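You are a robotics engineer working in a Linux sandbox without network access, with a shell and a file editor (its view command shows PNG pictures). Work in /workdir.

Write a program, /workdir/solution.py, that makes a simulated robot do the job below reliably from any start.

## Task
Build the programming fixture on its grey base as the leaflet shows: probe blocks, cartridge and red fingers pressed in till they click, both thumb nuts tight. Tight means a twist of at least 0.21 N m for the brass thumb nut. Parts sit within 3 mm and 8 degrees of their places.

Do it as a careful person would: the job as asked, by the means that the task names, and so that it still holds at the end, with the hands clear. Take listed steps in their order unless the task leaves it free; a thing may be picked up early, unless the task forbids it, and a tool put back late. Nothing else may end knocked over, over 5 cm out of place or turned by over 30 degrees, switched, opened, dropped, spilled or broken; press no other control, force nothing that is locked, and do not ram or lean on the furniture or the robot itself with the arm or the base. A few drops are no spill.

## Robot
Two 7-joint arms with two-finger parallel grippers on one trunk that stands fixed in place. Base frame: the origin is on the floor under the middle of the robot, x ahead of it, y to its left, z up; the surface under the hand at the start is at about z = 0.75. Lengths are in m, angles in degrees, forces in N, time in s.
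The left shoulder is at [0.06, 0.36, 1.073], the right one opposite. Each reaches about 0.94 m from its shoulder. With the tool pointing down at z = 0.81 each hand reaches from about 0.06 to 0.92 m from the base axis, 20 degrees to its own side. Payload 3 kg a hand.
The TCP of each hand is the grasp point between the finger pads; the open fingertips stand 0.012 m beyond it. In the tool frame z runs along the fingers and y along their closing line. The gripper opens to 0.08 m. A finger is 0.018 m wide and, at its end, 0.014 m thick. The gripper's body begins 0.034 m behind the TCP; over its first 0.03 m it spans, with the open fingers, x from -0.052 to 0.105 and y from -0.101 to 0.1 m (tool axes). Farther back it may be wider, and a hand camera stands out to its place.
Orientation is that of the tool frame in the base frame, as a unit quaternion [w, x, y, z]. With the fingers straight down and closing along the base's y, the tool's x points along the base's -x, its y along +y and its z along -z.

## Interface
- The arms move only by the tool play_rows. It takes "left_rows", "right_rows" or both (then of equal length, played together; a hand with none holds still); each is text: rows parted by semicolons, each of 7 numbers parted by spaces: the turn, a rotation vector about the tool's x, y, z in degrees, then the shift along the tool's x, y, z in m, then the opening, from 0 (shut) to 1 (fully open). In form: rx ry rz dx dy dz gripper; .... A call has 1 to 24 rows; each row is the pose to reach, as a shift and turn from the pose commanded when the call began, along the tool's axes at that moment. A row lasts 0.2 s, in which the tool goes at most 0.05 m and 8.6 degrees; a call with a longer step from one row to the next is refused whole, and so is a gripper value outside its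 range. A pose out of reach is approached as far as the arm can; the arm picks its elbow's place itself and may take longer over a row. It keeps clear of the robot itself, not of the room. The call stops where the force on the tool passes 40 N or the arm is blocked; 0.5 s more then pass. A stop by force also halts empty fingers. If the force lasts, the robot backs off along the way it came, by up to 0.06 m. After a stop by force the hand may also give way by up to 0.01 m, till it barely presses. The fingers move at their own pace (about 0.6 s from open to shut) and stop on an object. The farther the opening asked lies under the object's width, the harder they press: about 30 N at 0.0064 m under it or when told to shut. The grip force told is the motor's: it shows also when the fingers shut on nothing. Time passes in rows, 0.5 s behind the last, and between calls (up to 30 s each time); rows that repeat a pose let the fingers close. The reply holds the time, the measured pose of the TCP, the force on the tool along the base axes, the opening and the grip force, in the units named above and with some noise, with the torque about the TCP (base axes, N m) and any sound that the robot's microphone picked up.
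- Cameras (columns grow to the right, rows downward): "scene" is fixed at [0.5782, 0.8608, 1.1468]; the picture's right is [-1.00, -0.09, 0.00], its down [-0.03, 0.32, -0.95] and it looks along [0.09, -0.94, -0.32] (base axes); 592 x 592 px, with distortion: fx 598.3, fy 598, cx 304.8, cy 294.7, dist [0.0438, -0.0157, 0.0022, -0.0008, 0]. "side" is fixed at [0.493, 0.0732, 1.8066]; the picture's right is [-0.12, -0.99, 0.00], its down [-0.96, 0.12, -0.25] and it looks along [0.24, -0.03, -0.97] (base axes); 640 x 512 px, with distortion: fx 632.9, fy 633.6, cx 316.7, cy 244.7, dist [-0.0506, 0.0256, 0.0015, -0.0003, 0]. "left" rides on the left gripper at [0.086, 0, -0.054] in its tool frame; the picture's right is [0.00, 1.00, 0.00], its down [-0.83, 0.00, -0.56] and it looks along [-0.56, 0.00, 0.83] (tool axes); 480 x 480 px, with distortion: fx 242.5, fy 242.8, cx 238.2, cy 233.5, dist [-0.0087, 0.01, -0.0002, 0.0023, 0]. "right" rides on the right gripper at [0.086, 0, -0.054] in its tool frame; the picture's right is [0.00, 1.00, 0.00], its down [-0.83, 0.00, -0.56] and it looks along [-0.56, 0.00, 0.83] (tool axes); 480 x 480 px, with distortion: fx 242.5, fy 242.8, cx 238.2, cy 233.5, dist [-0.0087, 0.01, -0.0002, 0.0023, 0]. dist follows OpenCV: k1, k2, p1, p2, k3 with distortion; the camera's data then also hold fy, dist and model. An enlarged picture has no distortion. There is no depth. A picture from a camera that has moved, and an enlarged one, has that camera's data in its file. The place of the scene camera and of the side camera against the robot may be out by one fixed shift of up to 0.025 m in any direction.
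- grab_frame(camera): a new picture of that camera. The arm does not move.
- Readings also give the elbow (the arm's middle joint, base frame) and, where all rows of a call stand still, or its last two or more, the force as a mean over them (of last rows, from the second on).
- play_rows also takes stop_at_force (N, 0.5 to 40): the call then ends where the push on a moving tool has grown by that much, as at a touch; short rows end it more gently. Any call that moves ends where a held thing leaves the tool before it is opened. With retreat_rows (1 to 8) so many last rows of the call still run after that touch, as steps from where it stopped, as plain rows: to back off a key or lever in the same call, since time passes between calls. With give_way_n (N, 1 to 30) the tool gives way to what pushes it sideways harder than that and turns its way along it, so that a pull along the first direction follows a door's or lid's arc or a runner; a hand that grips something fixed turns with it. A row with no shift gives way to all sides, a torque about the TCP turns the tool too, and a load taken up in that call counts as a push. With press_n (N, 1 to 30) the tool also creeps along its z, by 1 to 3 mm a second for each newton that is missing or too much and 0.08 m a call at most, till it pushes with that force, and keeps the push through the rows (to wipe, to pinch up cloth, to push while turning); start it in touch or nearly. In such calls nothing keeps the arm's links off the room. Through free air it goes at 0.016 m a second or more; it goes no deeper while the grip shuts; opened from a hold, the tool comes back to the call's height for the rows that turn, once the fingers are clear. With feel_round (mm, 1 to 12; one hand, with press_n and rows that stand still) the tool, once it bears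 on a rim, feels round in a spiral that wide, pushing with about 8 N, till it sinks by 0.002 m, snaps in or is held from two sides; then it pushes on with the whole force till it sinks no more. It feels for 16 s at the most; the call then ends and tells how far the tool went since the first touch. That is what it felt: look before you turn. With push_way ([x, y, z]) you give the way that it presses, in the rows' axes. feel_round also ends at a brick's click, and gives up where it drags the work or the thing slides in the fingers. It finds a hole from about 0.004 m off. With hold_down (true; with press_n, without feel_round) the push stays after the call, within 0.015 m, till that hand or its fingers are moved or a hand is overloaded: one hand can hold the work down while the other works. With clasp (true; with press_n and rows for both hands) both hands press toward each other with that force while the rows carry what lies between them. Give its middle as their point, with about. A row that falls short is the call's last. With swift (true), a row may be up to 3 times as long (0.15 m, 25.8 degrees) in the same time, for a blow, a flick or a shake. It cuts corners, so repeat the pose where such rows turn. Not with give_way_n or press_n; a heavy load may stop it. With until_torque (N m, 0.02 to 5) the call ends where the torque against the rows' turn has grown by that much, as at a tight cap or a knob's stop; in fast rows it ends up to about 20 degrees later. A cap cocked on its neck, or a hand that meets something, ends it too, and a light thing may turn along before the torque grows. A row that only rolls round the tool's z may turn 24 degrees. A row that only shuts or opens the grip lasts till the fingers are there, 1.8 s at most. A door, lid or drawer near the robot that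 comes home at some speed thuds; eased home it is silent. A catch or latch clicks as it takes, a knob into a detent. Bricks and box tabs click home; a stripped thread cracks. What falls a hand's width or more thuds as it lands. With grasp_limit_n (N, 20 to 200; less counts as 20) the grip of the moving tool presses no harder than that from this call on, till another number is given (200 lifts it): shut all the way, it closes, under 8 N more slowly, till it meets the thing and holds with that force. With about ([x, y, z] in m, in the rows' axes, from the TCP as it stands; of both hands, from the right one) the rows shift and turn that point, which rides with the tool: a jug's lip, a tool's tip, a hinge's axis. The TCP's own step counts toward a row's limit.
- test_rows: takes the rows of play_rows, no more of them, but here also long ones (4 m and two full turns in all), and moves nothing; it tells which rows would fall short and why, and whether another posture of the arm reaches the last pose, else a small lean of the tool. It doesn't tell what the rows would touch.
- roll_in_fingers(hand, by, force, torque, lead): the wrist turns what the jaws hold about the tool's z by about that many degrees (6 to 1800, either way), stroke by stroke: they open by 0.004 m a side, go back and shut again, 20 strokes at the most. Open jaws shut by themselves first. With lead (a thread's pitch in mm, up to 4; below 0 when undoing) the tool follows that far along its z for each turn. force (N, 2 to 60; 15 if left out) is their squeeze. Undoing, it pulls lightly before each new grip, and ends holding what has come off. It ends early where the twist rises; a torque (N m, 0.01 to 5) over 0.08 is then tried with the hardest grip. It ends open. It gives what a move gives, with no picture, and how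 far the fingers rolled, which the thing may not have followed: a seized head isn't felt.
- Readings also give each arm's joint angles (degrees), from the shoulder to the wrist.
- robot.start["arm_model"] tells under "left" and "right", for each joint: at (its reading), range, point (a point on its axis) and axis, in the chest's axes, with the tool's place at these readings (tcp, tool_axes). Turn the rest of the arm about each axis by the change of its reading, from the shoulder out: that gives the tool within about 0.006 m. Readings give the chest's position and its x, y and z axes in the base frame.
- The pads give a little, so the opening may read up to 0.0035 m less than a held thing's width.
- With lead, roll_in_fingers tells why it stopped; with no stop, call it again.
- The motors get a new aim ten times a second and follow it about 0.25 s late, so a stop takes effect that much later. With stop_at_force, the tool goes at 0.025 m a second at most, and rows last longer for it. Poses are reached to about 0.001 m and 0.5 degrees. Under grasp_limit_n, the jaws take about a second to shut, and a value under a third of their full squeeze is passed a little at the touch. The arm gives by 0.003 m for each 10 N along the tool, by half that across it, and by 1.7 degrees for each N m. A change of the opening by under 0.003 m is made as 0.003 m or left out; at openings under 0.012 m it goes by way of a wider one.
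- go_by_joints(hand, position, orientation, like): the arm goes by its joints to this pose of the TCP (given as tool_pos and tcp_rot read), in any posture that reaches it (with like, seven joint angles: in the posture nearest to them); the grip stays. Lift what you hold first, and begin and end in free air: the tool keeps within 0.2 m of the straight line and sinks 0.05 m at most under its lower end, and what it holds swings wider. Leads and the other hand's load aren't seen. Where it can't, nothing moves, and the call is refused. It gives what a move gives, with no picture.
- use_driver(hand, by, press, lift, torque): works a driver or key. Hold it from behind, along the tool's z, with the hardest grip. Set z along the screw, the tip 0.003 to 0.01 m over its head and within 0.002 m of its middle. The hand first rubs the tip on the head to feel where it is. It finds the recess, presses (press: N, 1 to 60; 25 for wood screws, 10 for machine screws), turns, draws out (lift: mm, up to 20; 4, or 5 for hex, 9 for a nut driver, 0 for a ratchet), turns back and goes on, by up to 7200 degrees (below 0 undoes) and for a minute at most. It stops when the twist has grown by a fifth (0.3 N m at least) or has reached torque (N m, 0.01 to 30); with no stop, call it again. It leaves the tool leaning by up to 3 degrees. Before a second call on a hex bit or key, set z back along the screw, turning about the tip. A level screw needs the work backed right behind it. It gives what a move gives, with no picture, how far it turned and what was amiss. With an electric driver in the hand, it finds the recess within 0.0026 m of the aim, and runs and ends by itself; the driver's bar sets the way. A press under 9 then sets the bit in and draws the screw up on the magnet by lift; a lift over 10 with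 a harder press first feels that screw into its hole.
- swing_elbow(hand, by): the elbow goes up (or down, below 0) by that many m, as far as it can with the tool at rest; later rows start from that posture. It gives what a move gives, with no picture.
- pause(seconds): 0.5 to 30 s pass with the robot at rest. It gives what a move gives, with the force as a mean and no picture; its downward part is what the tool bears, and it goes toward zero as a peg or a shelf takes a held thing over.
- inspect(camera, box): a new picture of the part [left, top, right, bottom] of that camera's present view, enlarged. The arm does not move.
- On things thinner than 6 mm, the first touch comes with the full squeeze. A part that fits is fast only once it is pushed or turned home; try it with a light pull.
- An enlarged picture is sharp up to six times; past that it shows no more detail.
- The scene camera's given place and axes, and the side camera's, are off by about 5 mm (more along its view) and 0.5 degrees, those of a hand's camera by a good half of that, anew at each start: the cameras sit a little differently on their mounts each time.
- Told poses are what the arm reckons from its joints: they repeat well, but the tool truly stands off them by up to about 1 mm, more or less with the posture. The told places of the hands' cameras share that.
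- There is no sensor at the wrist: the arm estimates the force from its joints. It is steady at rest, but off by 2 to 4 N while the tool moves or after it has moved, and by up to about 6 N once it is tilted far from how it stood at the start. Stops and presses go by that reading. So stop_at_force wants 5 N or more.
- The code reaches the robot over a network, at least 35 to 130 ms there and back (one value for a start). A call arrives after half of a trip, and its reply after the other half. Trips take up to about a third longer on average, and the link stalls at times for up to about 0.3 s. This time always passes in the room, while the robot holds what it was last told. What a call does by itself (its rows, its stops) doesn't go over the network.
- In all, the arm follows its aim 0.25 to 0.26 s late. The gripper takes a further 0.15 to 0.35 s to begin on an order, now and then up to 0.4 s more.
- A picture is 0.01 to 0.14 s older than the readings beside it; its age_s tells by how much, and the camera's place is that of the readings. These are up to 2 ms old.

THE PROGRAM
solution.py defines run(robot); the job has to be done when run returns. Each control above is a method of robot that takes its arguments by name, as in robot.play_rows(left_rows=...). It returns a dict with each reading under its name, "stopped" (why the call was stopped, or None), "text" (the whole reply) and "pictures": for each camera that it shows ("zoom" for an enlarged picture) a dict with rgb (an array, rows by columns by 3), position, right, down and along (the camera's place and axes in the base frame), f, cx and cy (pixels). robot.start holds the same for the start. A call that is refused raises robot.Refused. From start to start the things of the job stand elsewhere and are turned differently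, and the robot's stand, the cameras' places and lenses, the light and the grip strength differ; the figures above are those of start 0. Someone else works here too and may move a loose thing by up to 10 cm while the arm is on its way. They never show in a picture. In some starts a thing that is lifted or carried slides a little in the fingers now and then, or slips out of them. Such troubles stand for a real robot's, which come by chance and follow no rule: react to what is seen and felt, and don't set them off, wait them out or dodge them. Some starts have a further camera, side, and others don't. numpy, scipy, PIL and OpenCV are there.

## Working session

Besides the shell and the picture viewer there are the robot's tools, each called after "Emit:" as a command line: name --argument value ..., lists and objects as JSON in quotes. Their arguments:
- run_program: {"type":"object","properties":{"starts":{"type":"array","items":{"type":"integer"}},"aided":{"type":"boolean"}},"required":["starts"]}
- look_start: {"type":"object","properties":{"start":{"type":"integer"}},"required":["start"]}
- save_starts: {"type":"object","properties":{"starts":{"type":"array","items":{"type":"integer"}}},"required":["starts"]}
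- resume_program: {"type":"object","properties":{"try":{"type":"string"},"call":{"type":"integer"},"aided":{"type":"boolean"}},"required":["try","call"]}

Start 0 reads:
clock: 0.0
left_tool_pos: [0.549, 0.266, 1.063]
left_tcp_rot: [0.0, 0.0, 1.0, 0.0]
left_force: [0.0, 0.0, 0.0]
left_ft_torque: [0.0, 0.0, 0.0]
left_opening: 0.0799
left_grasp_force: 0.1
left_joint angles: [6.3, -7.9, 4.5, 128.9, 0.7, 59.0, 10.3]
left_elbow: [0.097, 0.349, 1.397]
right_tool_pos: [0.6036, -0.2273, 1.052]
right_tcp_rot: [0.001, 0.0, 1.0, 0.0]
right_force: [0.0, 0.0, 0.0]
right_ft_torque: [0.0, 0.0, 0.0]
right_opening: 0.0799
right_grasp_force: 0.0
right_joint angles: [8.8, 3.1, 5.0, 117.7, -0.3, 59.2, 14.0]
right_elbow: [0.157, -0.3379, 1.384]
chest position: [-0.0001, 0.0, 1.0729]
chest axes: [[1.0, 0.0, 0.0], [0.0, 1.0, 0.0], [0.0, 0.0, 1.0]]
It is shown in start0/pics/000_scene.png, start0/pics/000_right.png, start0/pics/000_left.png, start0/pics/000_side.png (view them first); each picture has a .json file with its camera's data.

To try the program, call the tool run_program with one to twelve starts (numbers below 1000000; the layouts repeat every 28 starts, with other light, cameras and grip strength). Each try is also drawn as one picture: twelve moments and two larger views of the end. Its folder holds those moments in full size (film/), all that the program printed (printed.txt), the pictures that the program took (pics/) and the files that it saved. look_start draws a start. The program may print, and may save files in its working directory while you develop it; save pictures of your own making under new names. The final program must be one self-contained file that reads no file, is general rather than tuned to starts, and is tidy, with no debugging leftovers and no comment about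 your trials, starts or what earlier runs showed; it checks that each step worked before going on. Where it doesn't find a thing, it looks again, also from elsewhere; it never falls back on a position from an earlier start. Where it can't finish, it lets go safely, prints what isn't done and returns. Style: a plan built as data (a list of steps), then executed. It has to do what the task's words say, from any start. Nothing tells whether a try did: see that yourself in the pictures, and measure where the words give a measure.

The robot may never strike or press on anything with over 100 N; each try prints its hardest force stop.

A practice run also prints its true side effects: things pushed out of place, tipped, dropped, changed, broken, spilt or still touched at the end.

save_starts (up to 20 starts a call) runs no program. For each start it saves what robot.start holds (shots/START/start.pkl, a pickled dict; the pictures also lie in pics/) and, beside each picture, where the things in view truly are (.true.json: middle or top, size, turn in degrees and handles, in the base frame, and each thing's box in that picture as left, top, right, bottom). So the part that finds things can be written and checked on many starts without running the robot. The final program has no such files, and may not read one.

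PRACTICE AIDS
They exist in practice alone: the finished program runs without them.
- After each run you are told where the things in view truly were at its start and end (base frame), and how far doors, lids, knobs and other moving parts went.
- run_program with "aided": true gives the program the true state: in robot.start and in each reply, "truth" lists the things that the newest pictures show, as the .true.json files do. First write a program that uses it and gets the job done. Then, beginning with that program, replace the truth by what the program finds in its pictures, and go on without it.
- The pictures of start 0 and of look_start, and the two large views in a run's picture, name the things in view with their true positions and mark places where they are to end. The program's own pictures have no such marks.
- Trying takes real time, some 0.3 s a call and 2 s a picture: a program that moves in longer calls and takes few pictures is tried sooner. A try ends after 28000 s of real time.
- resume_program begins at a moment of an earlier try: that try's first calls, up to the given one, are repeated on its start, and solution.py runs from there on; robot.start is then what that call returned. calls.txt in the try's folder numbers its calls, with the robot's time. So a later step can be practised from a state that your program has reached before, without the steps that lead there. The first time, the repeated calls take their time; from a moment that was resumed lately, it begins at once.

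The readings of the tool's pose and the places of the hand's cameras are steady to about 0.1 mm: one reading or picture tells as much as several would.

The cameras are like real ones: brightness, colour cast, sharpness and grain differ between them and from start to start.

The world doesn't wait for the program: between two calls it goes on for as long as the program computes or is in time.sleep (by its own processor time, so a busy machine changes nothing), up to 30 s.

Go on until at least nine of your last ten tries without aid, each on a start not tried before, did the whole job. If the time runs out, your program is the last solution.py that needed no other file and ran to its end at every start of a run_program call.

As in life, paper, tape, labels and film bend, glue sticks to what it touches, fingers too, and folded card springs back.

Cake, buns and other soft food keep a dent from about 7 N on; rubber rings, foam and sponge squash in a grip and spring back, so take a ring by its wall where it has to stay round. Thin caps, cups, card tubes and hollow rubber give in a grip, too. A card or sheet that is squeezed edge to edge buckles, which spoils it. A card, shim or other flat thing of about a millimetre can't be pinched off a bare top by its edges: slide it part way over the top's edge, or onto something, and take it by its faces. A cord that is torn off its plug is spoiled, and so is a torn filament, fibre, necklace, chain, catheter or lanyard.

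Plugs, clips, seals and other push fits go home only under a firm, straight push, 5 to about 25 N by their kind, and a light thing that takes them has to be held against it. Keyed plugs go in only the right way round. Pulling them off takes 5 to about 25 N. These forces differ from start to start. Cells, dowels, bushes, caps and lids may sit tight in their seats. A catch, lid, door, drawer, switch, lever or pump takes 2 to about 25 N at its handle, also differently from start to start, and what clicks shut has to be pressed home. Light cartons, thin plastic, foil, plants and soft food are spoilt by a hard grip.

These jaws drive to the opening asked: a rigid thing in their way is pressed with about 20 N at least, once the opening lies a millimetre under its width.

```bash
cd /workdir; ls -laR . | head -60; nproc; free -g; python3 -V
```

```text
.:
total 16
drwxr-xr-x  4 agent agent 4096 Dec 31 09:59 .
drwxr-xr-x 22 root  root  4096 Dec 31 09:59 ..
drwxr-xr-x  2 agent agent 4096 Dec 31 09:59 pics
drwxr-xr-x  3 agent agent 4096 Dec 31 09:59 start0

./pics:
total 8
drwxr-xr-x 2 agent agent 4096 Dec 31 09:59 .
drwxr-xr-x 4 agent agent 4096 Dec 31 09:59 ..

./start0:
total 12
drwxr-xr-x 3 agent agent 4096 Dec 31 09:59 .
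drwxr-xr-x 4 agent agent 4096 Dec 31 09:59 ..
drwxr-xr-x 2 agent agent 4096 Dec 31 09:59 pics

./start0/pics:
total 1516
drwxr-xr-x 2 agent agent   4096 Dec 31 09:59 .
drwxr-xr-x 3 agent agent   4096 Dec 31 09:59 ..
-rw-r--r-- 1 agent agent    274 Jan  1  1970 000_left.json
-rw-r--r-- 1 agent agent 312617 Jan  1  1970 000_left.png
-rw-r--r-- 1 agent agent    275 Jan  1  1970 000_right.json
-rw-r--r-- 1 agent agent 280456 Jan  1  1970 000_right.png
-rw-r--r-- 1 agent agent    278 Jan  1  1970 000_scene.json
-rw-r--r-- 1 agent agent 512369 Jan  1  1970 000_scene.png
-rw-r--r-- 1 agent agent    276 Jan  1  1970 000_side.json
-rw-r--r-- 1 agent agent 413035 Jan  1  1970 000_side.png
2
               total        used        free      shared  buff/cache   available
Mem:               3           0           3           0           0           3
Swap:              0           0           0
Python 3.13.15
```

View /workdir/start0/pics/000_scene.png

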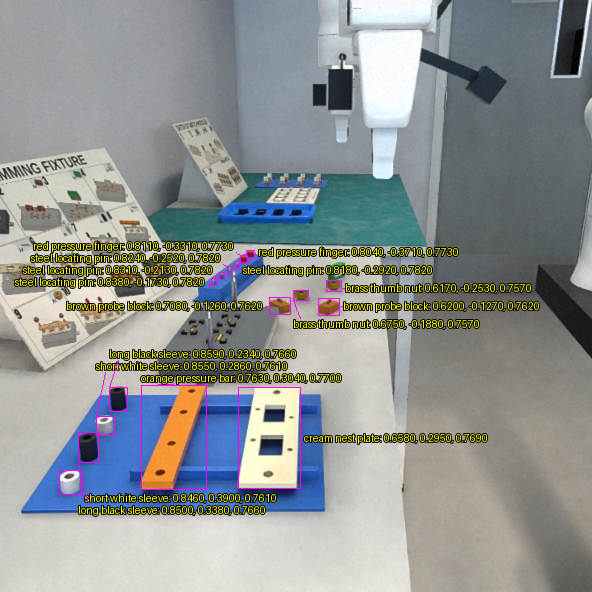

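View /workdir/start0/pics/000_right.png

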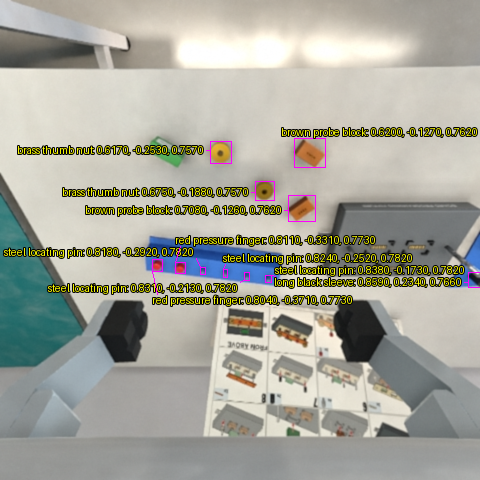

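View /workdir/start0/pics/000_left.png

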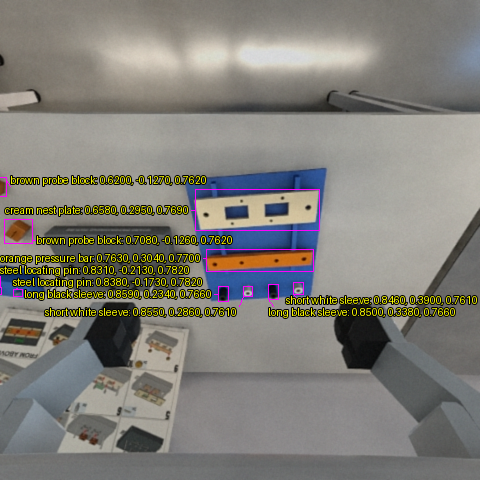

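View /workdir/start0/pics/000_side.png

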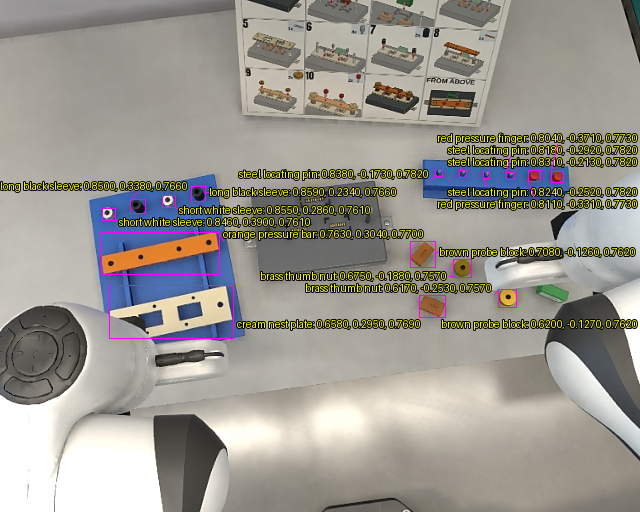

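Emit:
save_starts --starts '[0,1,2,3,4,5,6,7,8,9,10,11,12,13]'

```text
shots/0: start.pkl, pics/000_scene.true.json, pics/000_right.true.json, pics/000_left.true.json, pics/000_side.true.json
shots/1: start.pkl, pics/000_scene.true.json, pics/000_right.true.json, pics/000_left.true.json, pics/000_side.true.json
shots/2: start.pkl, pics/000_scene.true.json, pics/000_right.true.json, pics/000_left.true.json, pics/000_side.true.json
shots/3: start.pkl, pics/000_scene.true.json, pics/000_right.true.json, pics/000_left.true.json, pics/000_side.true.json
shots/4: start.pkl, pics/000_scene.true.json, pics/000_right.true.json, pics/000_left.true.json, pics/000_side.true.json
shots/5: start.pkl, pics/000_scene.true.json, pics/000_right.true.json, pics/000_left.true.json, pics/000_side.true.json
shots/6: start.pkl, pics/000_scene.true.json, pics/000_right.true.json, pics/000_left.true.json, pics/000_side.true.json
shots/7: start.pkl, pics/000_scene.true.json, pics/000_right.true.json, pics/000_left.true.json, pics/000_side.true.json
shots/8: start.pkl, pics/000_scene.true.json, pics/000_right.true.json, pics/000_left.true.json, pics/000_side.true.json
shots/9: start.pkl, pics/000_scene.true.json, pics/000_right.true.json, pics/000_left.true.json, pics/000_side.true.json
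shots/10: start.pkl, pics/000_scene.true.json, pics/000_right.true.json, pics/000_left.true.json, pics/000_side.true.json
shots/11: start.pkl, pics/000_scene.true.json, pics/000_right.true.json, pics/000_left.true.json, pics/000_side.true.json
shots/12: start.pkl, pics/000_scene.true.json, pics/000_right.true.json, pics/000_left.true.json, pics/000_side.true.json
shots/13: start.pkl, pics/000_scene.true.json, pics/000_right.true.json, pics/000_left.true.json, pics/000_side.true.json
```

```bash
cd /workdir; cat start0/pics/*.json; ls -R shots | head -40; cat shots/0/pics/*side*.true.json; pip list 2>/dev/null
```

```text
{"position": [0.4627, 0.2664, 1.1171], "right": [-0.0002, 1.0, -0.0011], "down": [0.8261, 0.0007, 0.5635], "along": [0.5635, -0.0007, -0.8261], "f": 242.5, "cx": 238.2, "cy": 233.5, "fy": 242.8, "dist": [-0.0087, 0.01, -0.0002, 0.0023, 0], "model": "radial", "age_s": 0.028}{"position": [0.5183, -0.2265, 1.1062], "right": [0.0008, 1.0, -0.0007], "down": [0.8251, -0.0002, 0.5651], "along": [0.5651, -0.0009, -0.8251], "f": 242.5, "cx": 238.2, "cy": 233.5, "fy": 242.8, "dist": [-0.0087, 0.01, -0.0002, 0.0023, 0], "model": "radial", "age_s": 0.027}{"position": [0.5782, 0.8608, 1.1468], "right": [-0.9955, -0.0944, 0.0], "down": [-0.0306, 0.3231, -0.9459], "along": [0.0893, -0.9417, -0.3245], "f": 598.3, "cx": 304.8, "cy": 294.7, "fy": 598.0, "dist": [0.0438, -0.0157, 0.0022, -0.0008, 0], "model": "radial", "age_s": 0.027}{"position": [0.493, 0.0732, 1.8066], "right": [-0.1232, -0.9924, 0.0], "down": [-0.9619, 0.1194, -0.246], "along": [0.2441, -0.0303, -0.9693], "f": 632.9, "cx": 316.7, "cy": 244.7, "fy": 633.6, "dist": [-0.0506, 0.0256, 0.0015, -0.0003, 0], "model": "radial", "age_s": 0.039}shots:
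0
1
10
11
12
13
2
3
4
5
6
7
8
9

shots/0:
pics
start.pkl

shots/0/pics:
000_left.json
000_left.png
000_left.true.json
000_right.json
000_right.png
000_right.true.json
000_scene.json
000_scene.png
000_scene.true.json
000_side.json
000_side.png
000_side.true.json

shots/1:
pics
start.pkl

shots/1/pics:
000_left.json
{"time_s": 0.0, "things": [{"name": "cream nest plate", "centre": [0.658, 0.295, 0.769], "size": [0.192, 0.056, 0.006], "yaw": -85.0, "tilt": 0, "foot_top_z": [0.766, 0.772], "box": [109, 285, 233, 338]}, {"name": "orange pressure bar", "centre": [0.763, 0.304, 0.77], "size": [0.192, 0.03, 0.008], "yaw": -85.0, "tilt": 0, "foot_top_z": [0.766, 0.774], "box": [101, 232, 219, 274]}, {"name": "short white sleeve", "centre": [0.846, 0.39, 0.761], "size": [0.018, 0.018, 0.014], "yaw": -85.0, "tilt": 0, "foot_top_z": [0.754, 0.768], "box": [102, 208, 115, 220]}, {"name": "long black sleeve", "centre": [0.85, 0.338, 0.766], "size": [0.018, 0.018, 0.024], "yaw": -85.0, "tilt": 0, "foot_top_z": [0.754, 0.778], "box": [130, 199, 145, 213]}, {"name": "short white sleeve", "centre": [0.855, 0.286, 0.761], "size": [0.018, 0.018, 0.014], "yaw": -85.0, "tilt": 0, "foot_top_z": [0.754, 0.768], "box": [162, 195, 175, 207]}, {"name": "long black sleeve", "centre": [0.859, 0.234, 0.766], "size": [0.018, 0.018, 0.024], "yaw": -85.0, "tilt": 0, "foot_top_z": [0.754, 0.778], "box": [191, 186, 205, 201]}, {"name": "steel locating pin", "centre": [0.838, -0.173, 0.782], "size": [0.009, 0.009, 0.02], "yaw": -100.0, "tilt": 0, "foot_top_z": [0.772, 0.792], "box": [435, 169, 442, 176]}, {"name": "steel locating pin", "centre": [0.831, -0.213, 0.782], "size": [0.009, 0.009, 0.02], "yaw": -100.0, "tilt": 0, "foot_top_z": [0.772, 0.792], "box": [459, 170, 466, 177]}, {"name": "steel locating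 pin", "centre": [0.824, -0.252, 0.782], "size": [0.009, 0.009, 0.02], "yaw": -100.0, "tilt": 0, "foot_top_z": [0.772, 0.792], "box": [483, 171, 489, 178]}, {"name": "steel locating pin", "centre": [0.818, -0.292, 0.782], "size": [0.009, 0.009, 0.02], "yaw": -100.0, "tilt": 0, "foot_top_z": [0.772, 0.792], "box": [506, 172, 514, 179]}, {"name": "brown probe block", "centre": [0.708, -0.126, 0.762], "size": [0.036, 0.022, 0.024], "yaw": -48.0, "tilt": 0, "foot_top_z": [0.75, 0.774], "box": [410, 241, 435, 267]}, {"name": "red pressure finger", "centre": [0.811, -0.331, 0.773], "size": [0.016, 0.016, 0.037], "yaw": -100.0, "tilt": 0, "foot_top_z": [0.755, 0.792], "box": [528, 170, 540, 181]}, {"name": "brass thumb nut", "centre": [0.675, -0.188, 0.757], "size": [0.028, 0.028, 0.015], "yaw": -70.0, "tilt": 0, "foot_top_z": [0.75, 0.765], "box": [453, 259, 471, 277]}, {"name": "brown probe block", "centre": [0.62, -0.127, 0.762], "size": [0.036, 0.022, 0.024], "yaw": -121.0, "tilt": 0, "foot_top_z": [0.75, 0.774], "box": [419, 295, 445, 317]}, {"name": "red pressure finger", "centre": [0.804, -0.371, 0.773], "size": [0.016, 0.016, 0.037], "yaw": -100.0, "tilt": 0, "foot_top_z": [0.755, 0.792], "box": [551, 171, 563, 182]}, {"name": "brass thumb nut", "centre": [0.617, -0.253, 0.757], "size": [0.028, 0.028, 0.015], "yaw": -76.0, "tilt": 0, "foot_top_z": [0.75, 0.765], "box": [498, 289, 516, 307]}]}
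```

Emit:
save_starts --starts '[14,15,16,17,18,19,20,21,22,23,24,25,26,27]'

```text
shots/14: start.pkl, pics/000_scene.true.json, pics/000_right.true.json, pics/000_left.true.json, pics/000_side.true.json
shots/15: start.pkl, pics/000_scene.true.json, pics/000_right.true.json, pics/000_left.true.json, pics/000_side.true.json
shots/16: start.pkl, pics/000_scene.true.json, pics/000_right.true.json, pics/000_left.true.json, pics/000_side.true.json
shots/17: start.pkl, pics/000_scene.true.json, pics/000_right.true.json, pics/000_left.true.json, pics/000_side.true.json
shots/18: start.pkl, pics/000_scene.true.json, pics/000_right.true.json, pics/000_left.true.json, pics/000_side.true.json
shots/19: start.pkl, pics/000_scene.true.json, pics/000_right.true.json, pics/000_left.true.json, pics/000_side.true.json
shots/20: start.pkl, pics/000_scene.true.json, pics/000_right.true.json, pics/000_left.true.json, pics/000_side.true.json
shots/21: start.pkl, pics/000_scene.true.json, pics/000_right.true.json, pics/000_left.true.json, pics/000_side.true.json
shots/22: start.pkl, pics/000_scene.true.json, pics/000_right.true.json, pics/000_left.true.json, pics/000_side.true.json
shots/23: start.pkl, pics/000_scene.true.json, pics/000_right.true.json, pics/000_left.true.json, pics/000_side.true.json
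shots/24: start.pkl, pics/000_scene.true.json, pics/000_right.true.json, pics/000_left.true.json, pics/000_side.true.json
shots/25: start.pkl, pics/000_scene.true.json, pics/000_right.true.json, pics/000_left.true.json, pics/000_side.true.json
shots/26: start.pkl, pics/000_scene.true.json, pics/000_right.true.json, pics/000_left.true.json, pics/000_side.true.json
shots/27: start.pkl, pics/000_scene.true.json, pics/000_right.true.json, pics/000_left.true.json, pics/000_side.true.json
```

```bash
cd /workdir; mkdir -p dev; cat > dev/montage.py <<'E'
import sys
from PIL import Image, ImageDraw
def montage(files,out,cols,size=None,labels=None):
    ims=[Image.open(f).convert('RGB') if isinstance(f,str) else f for f in files]
    if size: ims=[i.resize(size,Image.LANCZOS) for i in ims]
    w=max(i.width for i in ims);h=max(i.height for i in ims)
    rows=(len(ims)+cols-1)//cols
    M=Image.new('RGB',(w*cols,h*rows))
    d=ImageDraw.Draw(M)
    for k,i in enumerate(ims):
        M.paste(i,((k%cols)*w,(k//cols)*h))
        t=labels[k] if labels else (files[k][-28:] if isinstance(files[k],str) else str(k))
        d.text(((k%cols)*w+3,(k//cols)*h+3),t,fill=(255,255,0))
    M.save(out)
if __name__=='__main__':
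    out=sys.argv[1];cols=int(sys.argv[2]);s=int(sys.argv[3])
    montage(sys.argv[4:],out,cols,(s,s) if s else None)
E
python3 - <<'E'
import sys; sys.path.insert(0,'dev')
from montage import montage
import pickle
from PIL import Image
for a in range(0,28,6):
    r=list(range(a,min(a+6,28)))
    ims=[Image.fromarray(pickle.load(open(f'shots/{i}/start.pkl','rb'))['pictures']['side']['rgb']) for i in r]
    montage(ims,f'dev/side_{a}.png',3,labels=[str(i) for i in r])
for i in range(28):
    s=pickle.load(open(f'shots/{i}/start.pkl','rb'))
    print(i,s['left_tool_pos'],s['right_tool_pos'],s['chest position'],s['chest axes'][0],s['pictures']['scene']['position'],s['pictures']['scene']['along'],s['pictures']['left']['f'],s['pictures']['left']['rgb'].shape,s['pictures']['scene']['rgb'].shape)
E
```

```text
0 [0.549, 0.266, 1.063] [0.6036, -0.2273, 1.052] [-0.0001, 0.0, 1.0729] [1.0, 0.0, 0.0] [0.5782 0.8608 1.1468] [ 0.0893 -0.9417 -0.3245] 242.5 (480, 480, 3) (592, 592, 3)
1 [0.6032, 0.3035, 1.0722] [0.6125, -0.3159, 1.0781] [-0.0, 0.0001, 1.0729] [1.0, 0.0, 0.0] [-3.0000e-04  9.7350e-01  1.4335e+00] [ 0.5475 -0.7095 -0.4437] 242.5 (480, 480, 3) (592, 592, 3)
2 [0.6088, 0.1928, 1.0921] [0.5151, -0.2371, 1.0568] [0.0001, -0.0001, 1.0729] [1.0, 0.0, 0.0] [0.4094 0.903  1.1699] [ 0.2837 -0.8944 -0.3458] 242.5 (480, 480, 3) (592, 592, 3)
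3 [0.5267, 0.1896, 1.1348] [0.5849, -0.328, 1.1162] [-0.0, -0.0, 1.0729] [1.0, 0.0, 0.0] [0.3675 1.1746 1.2877] [ 0.2527 -0.9117 -0.3239] 242.5 (480, 480, 3) (592, 592, 3)
4 [0.6364, 0.2817, 1.1025] [0.6588, -0.2071, 1.0666] [0.0001, -0.0001, 1.073] [1.0, 0.0, 0.0] [ 0.3296 -1.1095  1.3989] [ 0.2526  0.8697 -0.4241] 242.5 (480, 480, 3) (592, 592, 3)
5 [0.4956, 0.2364, 1.0842] [0.59, -0.3354, 1.0509] [0.0001, 0.0, 1.0731] [1.0, 0.0, 0.0] [0.0023 1.0461 1.3991] [ 0.4928 -0.7718 -0.4019] 242.5 (480, 480, 3) (592, 592, 3)
6 [0.6041, 0.256, 1.1105] [0.569, -0.2719, 1.1066] [0.0, 0.0001, 1.0729] [1.0, 0.0, 0.0] [0.4197 0.8267 1.2004] [ 0.289  -0.8767 -0.3846] 242.5 (480, 480, 3) (592, 592, 3)
7 [0.6005, 0.3233, 1.0408] [0.5306, -0.2617, 1.1315] [0.0, 0.0002, 1.0728] [1.0, 0.0, 0.0] [ 0.1105 -1.0456  1.1833] [ 0.4759  0.8489 -0.2301] 242.5 (480, 480, 3) (592, 592, 3)
8 [0.5006, 0.1479, 1.1316] [0.4915, -0.2231, 1.0483] [-0.0, 0.0003, 1.073] [1.0, 0.0, 0.0] [0.3988 0.8163 1.2092] [ 0.3374 -0.8529 -0.3983] 242.5 (480, 480, 3) (592, 592, 3)
9 [0.5738, 0.2308, 1.0901] [0.5845, -0.2322, 1.0677] [0.0, -0.0, 1.0729] [1.0, 0.0, 0.0] [0.1862 1.1425 1.3878] [ 0.3875 -0.8293 -0.4026] 242.5 (480, 480, 3) (592, 592, 3)
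10 [0.6107, 0.1666, 1.0501] [0.5478, -0.3076, 1.1154] [0.0001, 0.0001, 1.073] [1.0, 0.0, 0.0] [0.3313 1.1733 1.3354] [ 0.2863 -0.8882 -0.3594] 242.5 (480, 480, 3) (592, 592, 3)
11 [0.5685, 0.172, 1.0385] [0.6104, -0.2417, 1.1049] [0.0, -0.0001, 1.073] [1.0, 0.0, 0.0] [ 0.5197 -0.8438  1.2146] [ 0.1279  0.9072 -0.4007] 242.5 (480, 480, 3) (592, 592, 3)
12 [0.5833, 0.2126, 1.0313] [0.5389, -0.2141, 1.0572] [-0.0, -0.0001, 1.0729] [1.0, 0.0, 0.0] [ 0.5743 -0.8011  1.2543] [ 0.1606  0.88   -0.4469] 242.5 (480, 480, 3) (592, 592, 3)
13 [0.53, 0.238, 1.0717] [0.5615, -0.2201, 1.1248] [-0.0001, 0.0, 1.0731] [1.0, 0.0, 0.0] [0.3312 1.1919 1.3519] [ 0.2763 -0.8798 -0.3868] 242.5 (480, 480, 3) (592, 592, 3)
14 [0.5311, 0.2161, 1.1211] [0.5815, -0.2113, 1.0766] [0.0001, 0.0001, 1.0731] [1.0, 0.0, 0.0] [0.1397 0.6802 1.1698] [ 0.6381 -0.6962 -0.3288] 242.5 (480, 480, 3) (592, 592, 3)
15 [0.624, 0.3154, 1.1309] [0.572, -0.2308, 1.0539] [0.0, 0.0001, 1.073] [1.0, 0.0, 0.0] [ 0.3551 -0.7903  1.1353] [ 0.3703  0.8841 -0.2851] 242.5 (480, 480, 3) (592, 592, 3)
16 [0.5705, 0.188, 1.1347] [0.5626, -0.301, 1.091] [-0.0, 0.0001, 1.0731] [1.0, 0.0, 0.0] [0.1076 1.0706 1.3379] [ 0.4313 -0.825  -0.3653] 242.5 (480, 480, 3) (592, 592, 3)
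17 [0.552, 0.179, 1.1336] [0.6027, -0.3139, 1.046] [-0.0002, 0.0002, 1.073] [1.0, 0.0, 0.0] [0.1865 0.7789 1.1771] [ 0.5308 -0.7879 -0.3122] 242.5 (480, 480, 3) (592, 592, 3)
18 [0.5187, 0.2165, 1.1035] [0.5003, -0.2707, 1.0854] [-0.0, 0.0001, 1.0731] [1.0, 0.0, 0.0] [0.1958 0.7023 1.2026] [ 0.5333 -0.7499 -0.3914] 242.5 (480, 480, 3) (592, 592, 3)
19 [0.5646, 0.197, 1.119] [0.5631, -0.2077, 1.1111] [-0.0001, 0.0001, 1.073] [1.0, 0.0, 0.0] [ 0.3477 -0.7638  1.2941] [ 0.336   0.8201 -0.4632] 242.5 (480, 480, 3) (592, 592, 3)
20 [0.5565, 0.228, 1.109] [0.4571, -0.2499, 1.0795] [-0.0, -0.0001, 1.0731] [1.0, 0.0, 0.0] [0.0096 1.1281 1.2439] [ 0.5079 -0.811  -0.2902] 242.5 (480, 480, 3) (592, 592, 3)
21 [0.6277, 0.2347, 1.0302] [0.5263, -0.8171, 1.0659] [-0.0004, 0.0001, 1.073] [1.0, 0.0, 0.0] [0.3014 0.8461 1.1653] [ 0.4067 -0.8393 -0.3607] 242.5 (480, 480, 3) (592, 592, 3)
22 [0.6417, 0.2421, 1.0381] [0.5285, -0.1948, 1.0793] [0.0, 0.0002, 1.073] [1.0, 0.0, 0.0] [ 0.6918 -1.1811  1.1714] [ 0.004   0.9717 -0.2361] 242.5 (480, 480, 3) (592, 592, 3)
23 [0.6104, 0.2184, 1.068] [0.4958, -0.1862, 1.0706] [0.0002, 0.0001, 1.073] [1.0, 0.0, 0.0] [0.2878 0.8254 1.1167] [ 0.4563 -0.8399 -0.294 ] 242.5 (480, 480, 3) (592, 592, 3)
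24 [0.5776, 0.2735, 1.1226] [0.4919, -0.2649, 1.1362] [0.0, 0.0001, 1.0731] [1.0, 0.0, 0.0] [ 0.4615 -0.8284  1.1266] [ 0.2562  0.926  -0.2773] 242.5 (480, 480, 3) (592, 592, 3)
25 [0.475, 0.2513, 1.093] [0.4504, -0.2472, 1.1158] [0.0001, -0.0, 1.0729] [1.0, 0.0, 0.0] [0.3762 1.1955 1.4725] [ 0.2279 -0.8514 -0.4724] 242.5 (480, 480, 3) (592, 592, 3)
26 [0.528, 0.3141, 1.0577] [0.6554, -0.1931, 1.0611] [-0.0, -0.0002, 1.073] [1.0, 0.0, 0.0] [ 0.3872 -0.7166  1.2674] [ 0.3071  0.8306 -0.4646] 242.5 (480, 480, 3) (592, 592, 3)
27 [0.5873, 0.32, 1.0944] [0.3771, -0.6348, 1.0291] [0.0, -0.0001, 1.0729] [1.0, 0.0, 0.0] [0.4296 1.251  1.4511] [ 0.218  -0.8652 -0.4515] 242.5 (480, 480, 3) (592, 592, 3)
```

View /workdir/dev/side_0.png

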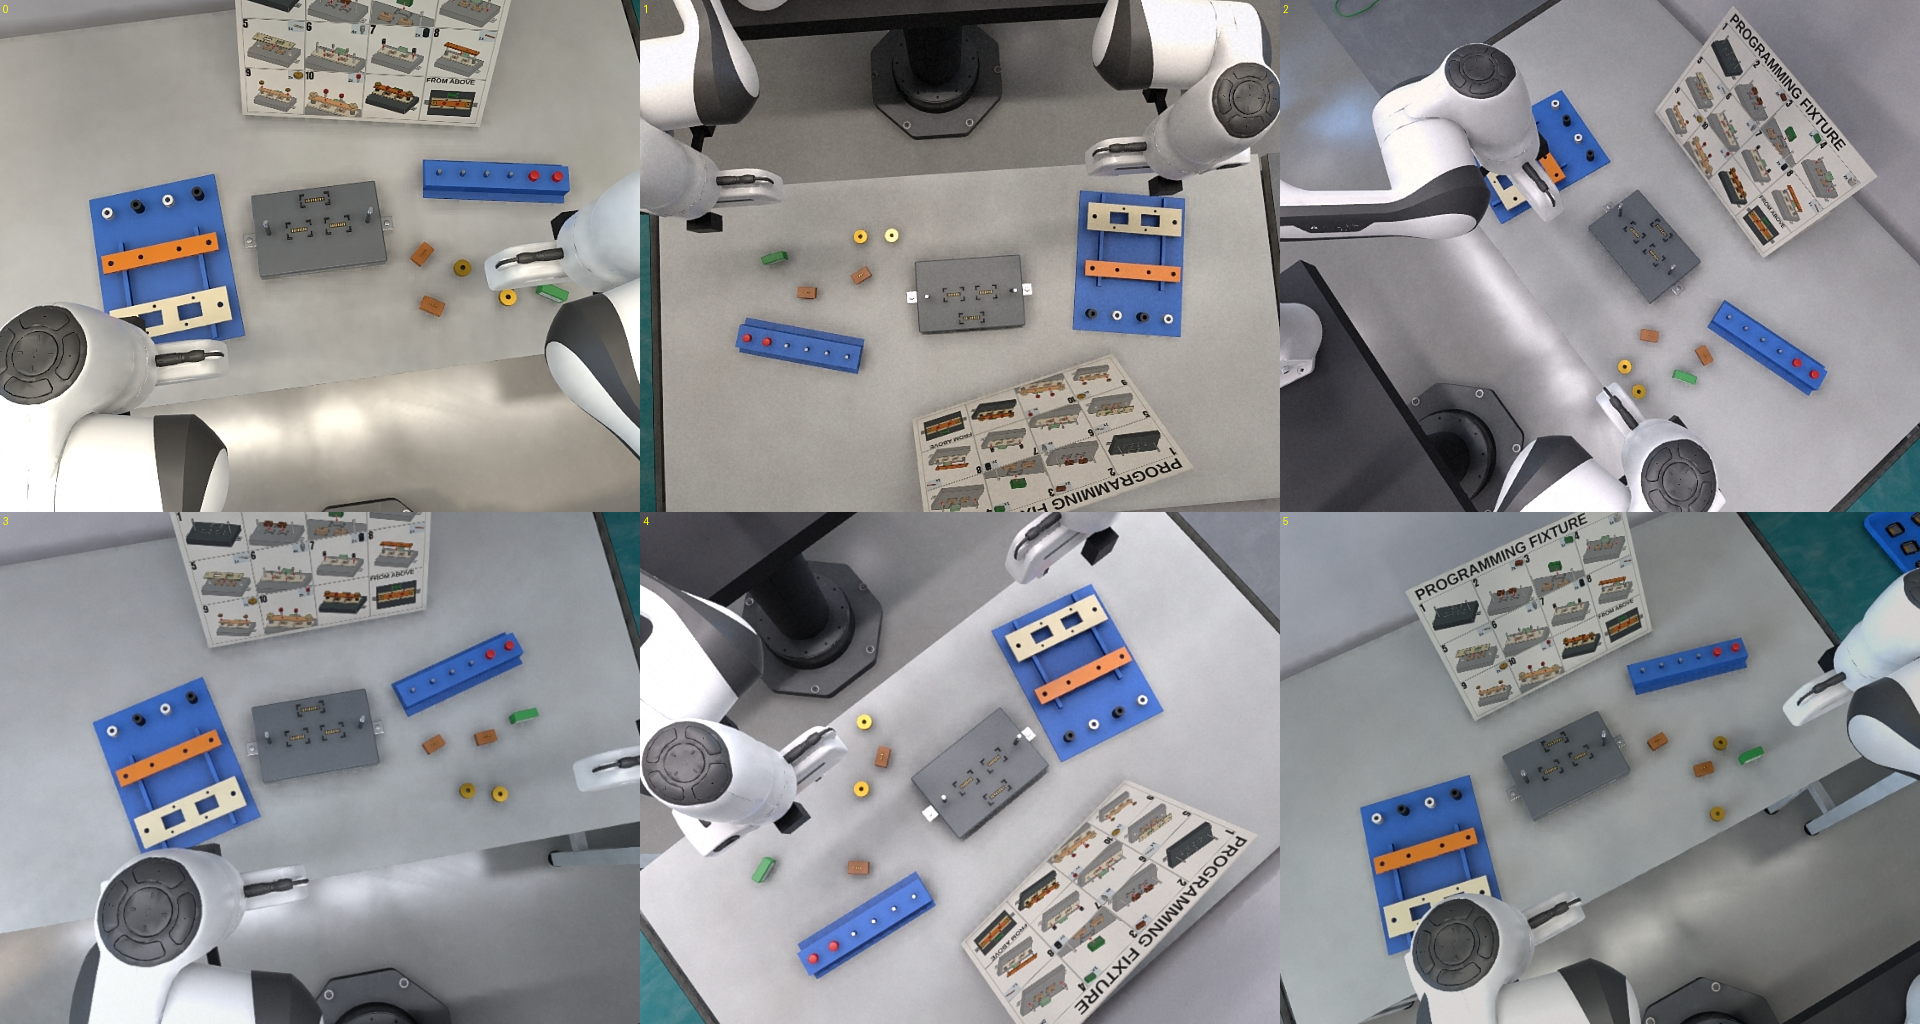

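```bash
cd /workdir; python3 - <<'E'
import json,glob
for i in range(28):
    T={}
    for f in glob.glob(f'shots/{i}/pics/*.true.json'):
        for t in json.load(open(f))['things']:
            T[(t['name'],tuple(t['centre']))]=t
    out={}
    for (n,c),t in T.items(): out.setdefault(n,[]).append((c[0],c[1],int(t['yaw'])))
    if i==0: print(set(out))
    short={'cream nest plate':'N','orange pressure bar':'B','brown probe block':'P','brass thumb nut':'T','red pressure finger':'R'}
    print(i,' '.join(f"{short[n]}{v}" for n,v in sorted(out.items()) if n in short), [n for n in out if n not in short and 'sleeve' not in n and 'pin' not in n], sorted({t['foot_top_z'][0] for t in T.values()})[:1])
E
cat > solution.py <<'E'
import numpy as np
def run(robot):
    for box in ([230,0,520,130],[240,0,330,70],[240,160,410,290]):
        r=robot.inspect(camera='side',box=box)
        print(r['text'], r['pictures']['zoom']['rgb'].shape)
    for box in ([200,300,420,440],[200,370,320,440],[300,370,420,440],[200,300,320,380]):
        r=robot.inspect(camera='right',box=box)
        print(r['text'], {k:v for k,v in r['pictures']['zoom'].items() if k!='rgb'},r['pictures']['zoom']['rgb'].shape)
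    print([a for a in dir(robot) if not a.startswith('_')])
E
```

```text
{'short white sleeve', 'red pressure finger', 'cream nest plate', 'orange pressure bar', 'long black sleeve', 'steel locating pin', 'brown probe block', 'brass thumb nut'}
0 T[(0.675, -0.188, -70), (0.617, -0.253, -76)] P[(0.708, -0.126, -48), (0.62, -0.127, -121)] N[(0.658, 0.295, -85)] B[(0.763, 0.304, -85)] R[(0.811, -0.331, -100), (0.804, -0.371, -100)] [] [0.75]
1 T[(0.643, -0.109, -117), (0.641, -0.172, -118)] P[(0.719, -0.175, -61), (0.746, -0.286, -97)] N[(0.645, 0.384, -98)] B[(0.749, 0.369, -98)] R[(0.837, -0.362, -104), (0.827, -0.401, -104)] [] [0.75]
2 T[(0.578, -0.13, -56), (0.569, -0.186, -117)] P[(0.657, -0.114, -48), (0.719, -0.214, -100)] N[(0.627, 0.378, -97)] B[(0.731, 0.365, -97)] R[(0.849, -0.34, -73), (0.86, -0.379, -73)] [] [0.75]
3 T[(0.627, -0.212, -114), (0.611, -0.268, -72)] P[(0.72, -0.171, -68), (0.717, -0.267, -86)] N[(0.672, 0.28, -76)] B[(0.774, 0.305, -76)] R[(0.863, -0.301, -74), (0.873, -0.34, -74)] [] [0.75]
4 T[(0.563, -0.066, -70), (0.658, -0.145, -119)] P[(0.635, -0.079, -51), (0.766, -0.235, -130)] N[(0.648, 0.328, -103)] B[(0.751, 0.305, -103)] R[(0.845, -0.345, -98), (0.84, -0.385, -98)] [] [0.75]
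5 T[(0.552, -0.173, -91), (0.672, -0.252, -112)] P[(0.733, -0.144, -85), (0.641, -0.196, -101)] N[(0.636, 0.364, -100)] B[(0.739, 0.347, -100)] R[(0.84, -0.341, -102), (0.831, -0.38, -102)] [] [0.75]
6 T[(0.627, -0.185, -103), (0.667, -0.29, -62)] P[(0.694, -0.116, -99), (0.695, -0.213, -72)] N[(0.612, 0.303, -97)] B[(0.716, 0.289, -97)] R[(0.82, -0.316, -113), (0.805, -0.353, -113)] [] [0.75]
7 T[(0.606, -0.12, -70), (0.565, -0.24, -111)] P[(0.666, -0.185, -93), (0.722, -0.218, -113)] N[(0.667, 0.317, -67)] B[(0.764, 0.357, -67)] R[(0.837, -0.317, -85), (0.841, -0.357, -85)] [] [0.75]
8 T[(0.651, -0.161, -100), (0.588, -0.258, -100)] P[(0.644, -0.084, -58), (0.71, -0.153, -127)] N[(0.664, 0.341, -109)] B[(0.763, 0.307, -109)] R[(0.811, -0.32, -106), (0.801, -0.359, -106)] [] [0.75]
9 T[(0.639, -0.197, -89), (0.649, -0.326, -107)] P[(0.646, -0.113, -57), (0.749, -0.171, -62)] N[(0.631, 0.362, -76)] B[(0.734, 0.387, -76)] R[(0.856, -0.32, -97), (0.851, -0.36, -97)] [] [0.75]
10 T[(0.622, -0.173, -85), (0.617, -0.313, -61)] P[(0.654, -0.087, -50), (0.713, -0.298, -108)] N[(0.675, 0.304, -78)] B[(0.778, 0.326, -78)] R[(0.807, -0.361, -87), (0.808, -0.401, -87)] [] [0.75]
11 T[(0.623, -0.167, -82), (0.562, -0.165, -121)] P[(0.713, -0.118, -88), (0.675, -0.27, -73)] N[(0.673, 0.399, -105)] B[(0.774, 0.372, -105)] R[(0.795, -0.367, -90), (0.795, -0.407, -90)] [] [0.75]
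12 T[(0.677, -0.141, -84), (0.588, -0.137, -114)] P[(0.725, -0.147, -75), (0.747, -0.287, -94)] N[(0.642, 0.371, -94)] B[(0.747, 0.364, -94)] R[(0.836, -0.338, -86), (0.839, -0.378, -86)] [] [0.75]
13 T[(0.643, -0.222, -114), (0.676, -0.281, -103)] P[(0.667, -0.1, -98), (0.62, -0.161, -117)] N[(0.636, 0.371, -88)] B[(0.741, 0.374, -88)] R[(0.825, -0.291, -106), (0.814, -0.329, -106)] [] [0.75]
14 T[(0.672, -0.204, -109), (0.624, -0.177, -89)] P[(0.733, -0.191, -65), (0.717, -0.272, -119)] N[(0.663, 0.266, -65)] B[(0.759, 0.311, -65)] R[(0.827, -0.346, -83), (0.832, -0.386, -83)] [] [0.75]
15 T[(0.687, -0.166, -88), (0.623, -0.22, -84)] P[(0.66, -0.067, -80), (0.678, -0.219, -125)] N[(0.639, 0.336, -87)] B[(0.744, 0.342, -87)] R[(0.816, -0.33, -115), (0.799, -0.366, -115)] [] [0.75]
16 T[(0.588, -0.209, -66), (0.576, -0.27, -67)] P[(0.637, -0.06, -122), (0.688, -0.203, -73)] N[(0.616, 0.315, -84)] B[(0.72, 0.327, -84)] R[(0.861, -0.304, -83), (0.866, -0.344, -83)] [] [0.75]
17 T[(0.593, -0.205, -54), (0.66, -0.319, -100)] P[(0.648, -0.087, -97), (0.673, -0.175, -88)] N[(0.652, 0.286, -61)] B[(0.744, 0.337, -61)] R[(0.801, -0.332, -95), (0.797, -0.372, -95)] [] [0.75]
18 T[(0.626, -0.218, -122), (0.666, -0.321, -119)] P[(0.677, -0.131, -60), (0.749, -0.252, -97)] N[(0.626, 0.291, -84)] B[(0.73, 0.301, -84)] R[(0.836, -0.368, -92), (0.834, -0.408, -92)] [] [0.75]
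19 T[(0.571, -0.194, -69), (0.617, -0.3, -116)] P[(0.66, -0.172, -75), (0.725, -0.142, -81)] N[(0.665, 0.371, -103)] B[(0.768, 0.347, -103)] R[(0.802, -0.352, -93), (0.8, -0.392, -93)] [] [0.75]
20 T[(0.566, -0.149, -92), (0.574, -0.264, -92)] P[(0.665, -0.096, -75), (0.652, -0.172, -76)] N[(0.649, 0.386, -89)] B[(0.754, 0.387, -89)] R[(0.847, -0.325, -104), (0.838, -0.364, -104)] [] [0.75]
21 T[(0.621, -0.186, -80), (0.572, -0.18, -93)] P[(0.678, -0.174, -77), (0.689, -0.231, -107)] N[(0.653, 0.387, -117)] B[(0.747, 0.34, -117)] R[(0.843, -0.357, -94), (0.84, -0.397, -94)] [] [0.75]
22 T[(0.657, -0.129, -84), (0.657, -0.265, -77)] P[(0.762, -0.158, -70), (0.758, -0.213, -93)] N[(0.593, 0.334, -91)] B[(0.698, 0.331, -91)] R[(0.856, -0.313, -89), (0.857, -0.353, -89)] [] [0.75]
23 T[(0.656, -0.14, -75), (0.584, -0.272, -72)] P[(0.726, -0.123, -71), (0.706, -0.25, -72)] N[(0.665, 0.364, -116)] B[(0.759, 0.318, -116)] R[(0.847, -0.316, -76), (0.856, -0.355, -76)] [] [0.75]
24 T[(0.636, -0.107, -117), (0.619, -0.226, -102)] P[(0.66, -0.166, -74), (0.745, -0.219, -120)] N[(0.642, 0.369, -99)] B[(0.746, 0.353, -99)] R[(0.827, -0.338, -89), (0.828, -0.378, -89)] [] [0.75]
25 T[(0.616, -0.15, -111), (0.666, -0.285, -73)] P[(0.706, -0.159, -64), (0.626, -0.219, -68)] N[(0.655, 0.367, -79)] B[(0.758, 0.387, -79)] R[(0.803, -0.32, -99), (0.796, -0.36, -99)] [] [0.75]
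26 T[(0.608, -0.074, -56), (0.618, -0.193, -110)] P[(0.711, -0.189, -85), (0.688, -0.271, -130)] N[(0.64, 0.386, -92)] B[(0.745, 0.381, -92)] R[(0.822, -0.271, -100), (0.815, -0.311, -100)] [] [0.75]
27 T[(0.678, -0.11, -51), (0.603, -0.173, -78)] P[(0.726, -0.112, -86), (0.708, -0.202, -64)] N[(0.666, 0.348, -65)] B[(0.761, 0.392, -65)] R[(0.858, -0.283, -83), (0.862, -0.322, -83)] [] [0.75]
```

Emit:
run_program --starts '[0]' --aided true

```text
start 0: the program ran to its end; ended at 0 s after 7 calls; force stops 0; side effects: none; picture: runs/003_start0/film.png
truly, at the start (base frame, m): cream nest plate middle [0.658, 0.295, 0.769], turned -85.0 degrees; orange pressure bar middle [0.763, 0.304, 0.77], turned -85.0 degrees; short white sleeve middle [0.846, 0.39, 0.761], turned -85.0 degrees; long black sleeve middle [0.85, 0.338, 0.766], turned -85.0 degrees; short white sleeve middle [0.855, 0.286, 0.761], turned -85.0 degrees; long black sleeve middle [0.859, 0.234, 0.766], turned -85.0 degrees; steel locating pin middle [0.838, -0.173, 0.782], turned -100.0 degrees; steel locating pin middle [0.831, -0.213, 0.782], turned -100.0 degrees; steel locating pin middle [0.824, -0.252, 0.782], turned -100.0 degrees; steel locating pin middle [0.818, -0.292, 0.782], turned -100.0 degrees; brown probe block middle [0.708, -0.126, 0.762], turned -48.0 degrees; red pressure finger middle [0.811, -0.331, 0.773], turned -100.0 degrees; brass thumb nut middle [0.675, -0.188, 0.757], turned -70.0 degrees; brown probe block middle [0.62, -0.127, 0.762], turned -121.0 degrees; red pressure finger middle [0.804, -0.371, 0.773], turned -100.0 degrees; brass thumb nut middle [0.617, -0.253, 0.757], turned -76.0 degrees
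truly, at the end (base frame, m): cream nest plate middle [0.658, 0.295, 0.769], turned -85.0 degrees; orange pressure bar middle [0.763, 0.304, 0.77], turned -85.0 degrees; short white sleeve middle [0.846, 0.39, 0.761], turned -85.0 degrees; long black sleeve middle [0.85, 0.338, 0.766], turned -85.0 degrees; short white sleeve middle [0.855, 0.286, 0.761], turned -85.0 degrees; long black sleeve middle [0.859, 0.234, 0.766], turned -85.0 degrees; steel locating pin middle [0.838, -0.173, 0.782], turned -100.0 degrees; steel locating pin middle [0.831, -0.213, 0.782], turned -100.0 degrees; steel locating pin middle [0.824, -0.252, 0.782], turned -100.0 degrees; steel locating pin middle [0.818, -0.292, 0.782], turned -100.0 degrees; brown probe block middle [0.708, -0.126, 0.762], turned -48.0 degrees; red pressure finger middle [0.811, -0.331, 0.773], turned -100.0 degrees; brass thumb nut middle [0.675, -0.188, 0.757], turned -70.0 degrees; brown probe block middle [0.62, -0.127, 0.762], turned -121.0 degrees; red pressure finger middle [0.804, -0.371, 0.773], turned -100.0 degrees; brass thumb nut middle [0.617, -0.253, 0.757], turned -76.0 degrees
2.18 times; it has an f, cx and cy of its own (512, 640, 3)
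7.05 times; it has an f, cx and cy of its own (512, 640, 3)
3.76 times; it has an f, cx and cy of its own (512, 640, 3)
2.18 times; it has an f, cx and cy of its own {'position': array([ 0.5183, -0.2264,  1.1062]), 'right': array([ 2.e-04,  1.e+00, -7.e-04]), 'down': array([8.249e-01, 3.000e-04, 5.654e-01]), 'along': array([ 5.654e-01, -6.000e-04, -8.249e-01]), 'f': 529.3, 'cx': 84.5, 'cy': -58.0, 'age_s': 0.036} (480, 480, 3)
3.99 times; it has an f, cx and cy of its own {'position': array([ 0.5183, -0.2264,  1.1062]), 'right': array([ 2.e-04,  1.e+00, -7.e-04]), 'down': array([8.249e-01, 2.000e-04, 5.654e-01]), 'along': array([ 5.654e-01, -6.000e-04, -8.249e-01]), 'f': 967.4, 'cx': 154.4, 'cy': -444.5, 'age_s': 0.053} (480, 480, 3)
4.02 times; it has an f, cx and cy of its own {'position': array([ 0.5183, -0.2264,  1.1062]), 'right': array([ 3.e-04,  1.e+00, -7.e-04]), 'down': array([8.249e-01, 2.000e-04, 5.653e-01]), 'along': array([ 5.653e-01, -7.000e-04, -8.249e-01]), 'f': 974.8, 'cx': -246.7, 'cy': -447.9, 'age_s': 0.046} (480, 480, 3)
3.99 times; it has an f, cx and cy of its own {'position': array([ 0.5183, -0.2264,  1.1062]), 'right': array([ 4.e-04,  1.e+00, -7.e-04]), 'down': array([8.249e-01, 1.000e-04, 5.653e-01]), 'along': array([ 5.653e-01, -7.000e-04, -8.249e-01]), 'f': 968.1, 'cx': 153.8, 'cy': -185.5, 'age_s': 0.029} (480, 480, 3)
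['Refused', 'start']
```

```bash
cd /workdir; ls -R runs; cat runs/003_start0/calls.txt
```

```text
runs:
003_start0

runs/003_start0:
calls.txt
film
film.png
pics
printed.txt
solution.py

runs/003_start0/film:
00_0s.png
01_0s.png
02_0s.png
03_0s.png
04_0s.png
05_0s.png
06_0s.png
07_0s.png
08_0s.png
09_0s.png
10_0s.png
11_0s.png

runs/003_start0/pics:
000_left.json
000_left.png
000_right.json
000_right.png
000_scene.json
000_scene.png
000_side.json
000_side.png
001_zoom.json
001_zoom.png
002_zoom.json
002_zoom.png
003_zoom.json
003_zoom.png
004_zoom.json
004_zoom.png
005_zoom.json
005_zoom.png
006_zoom.json
006_zoom.png
007_zoom.json
007_zoom.png
1 0.1 s inspect
2 0.1 s inspect
3 0.2 s inspect
4 0.2 s inspect
5 0.3 s inspect
6 0.3 s inspect
7 0.4 s inspect
```

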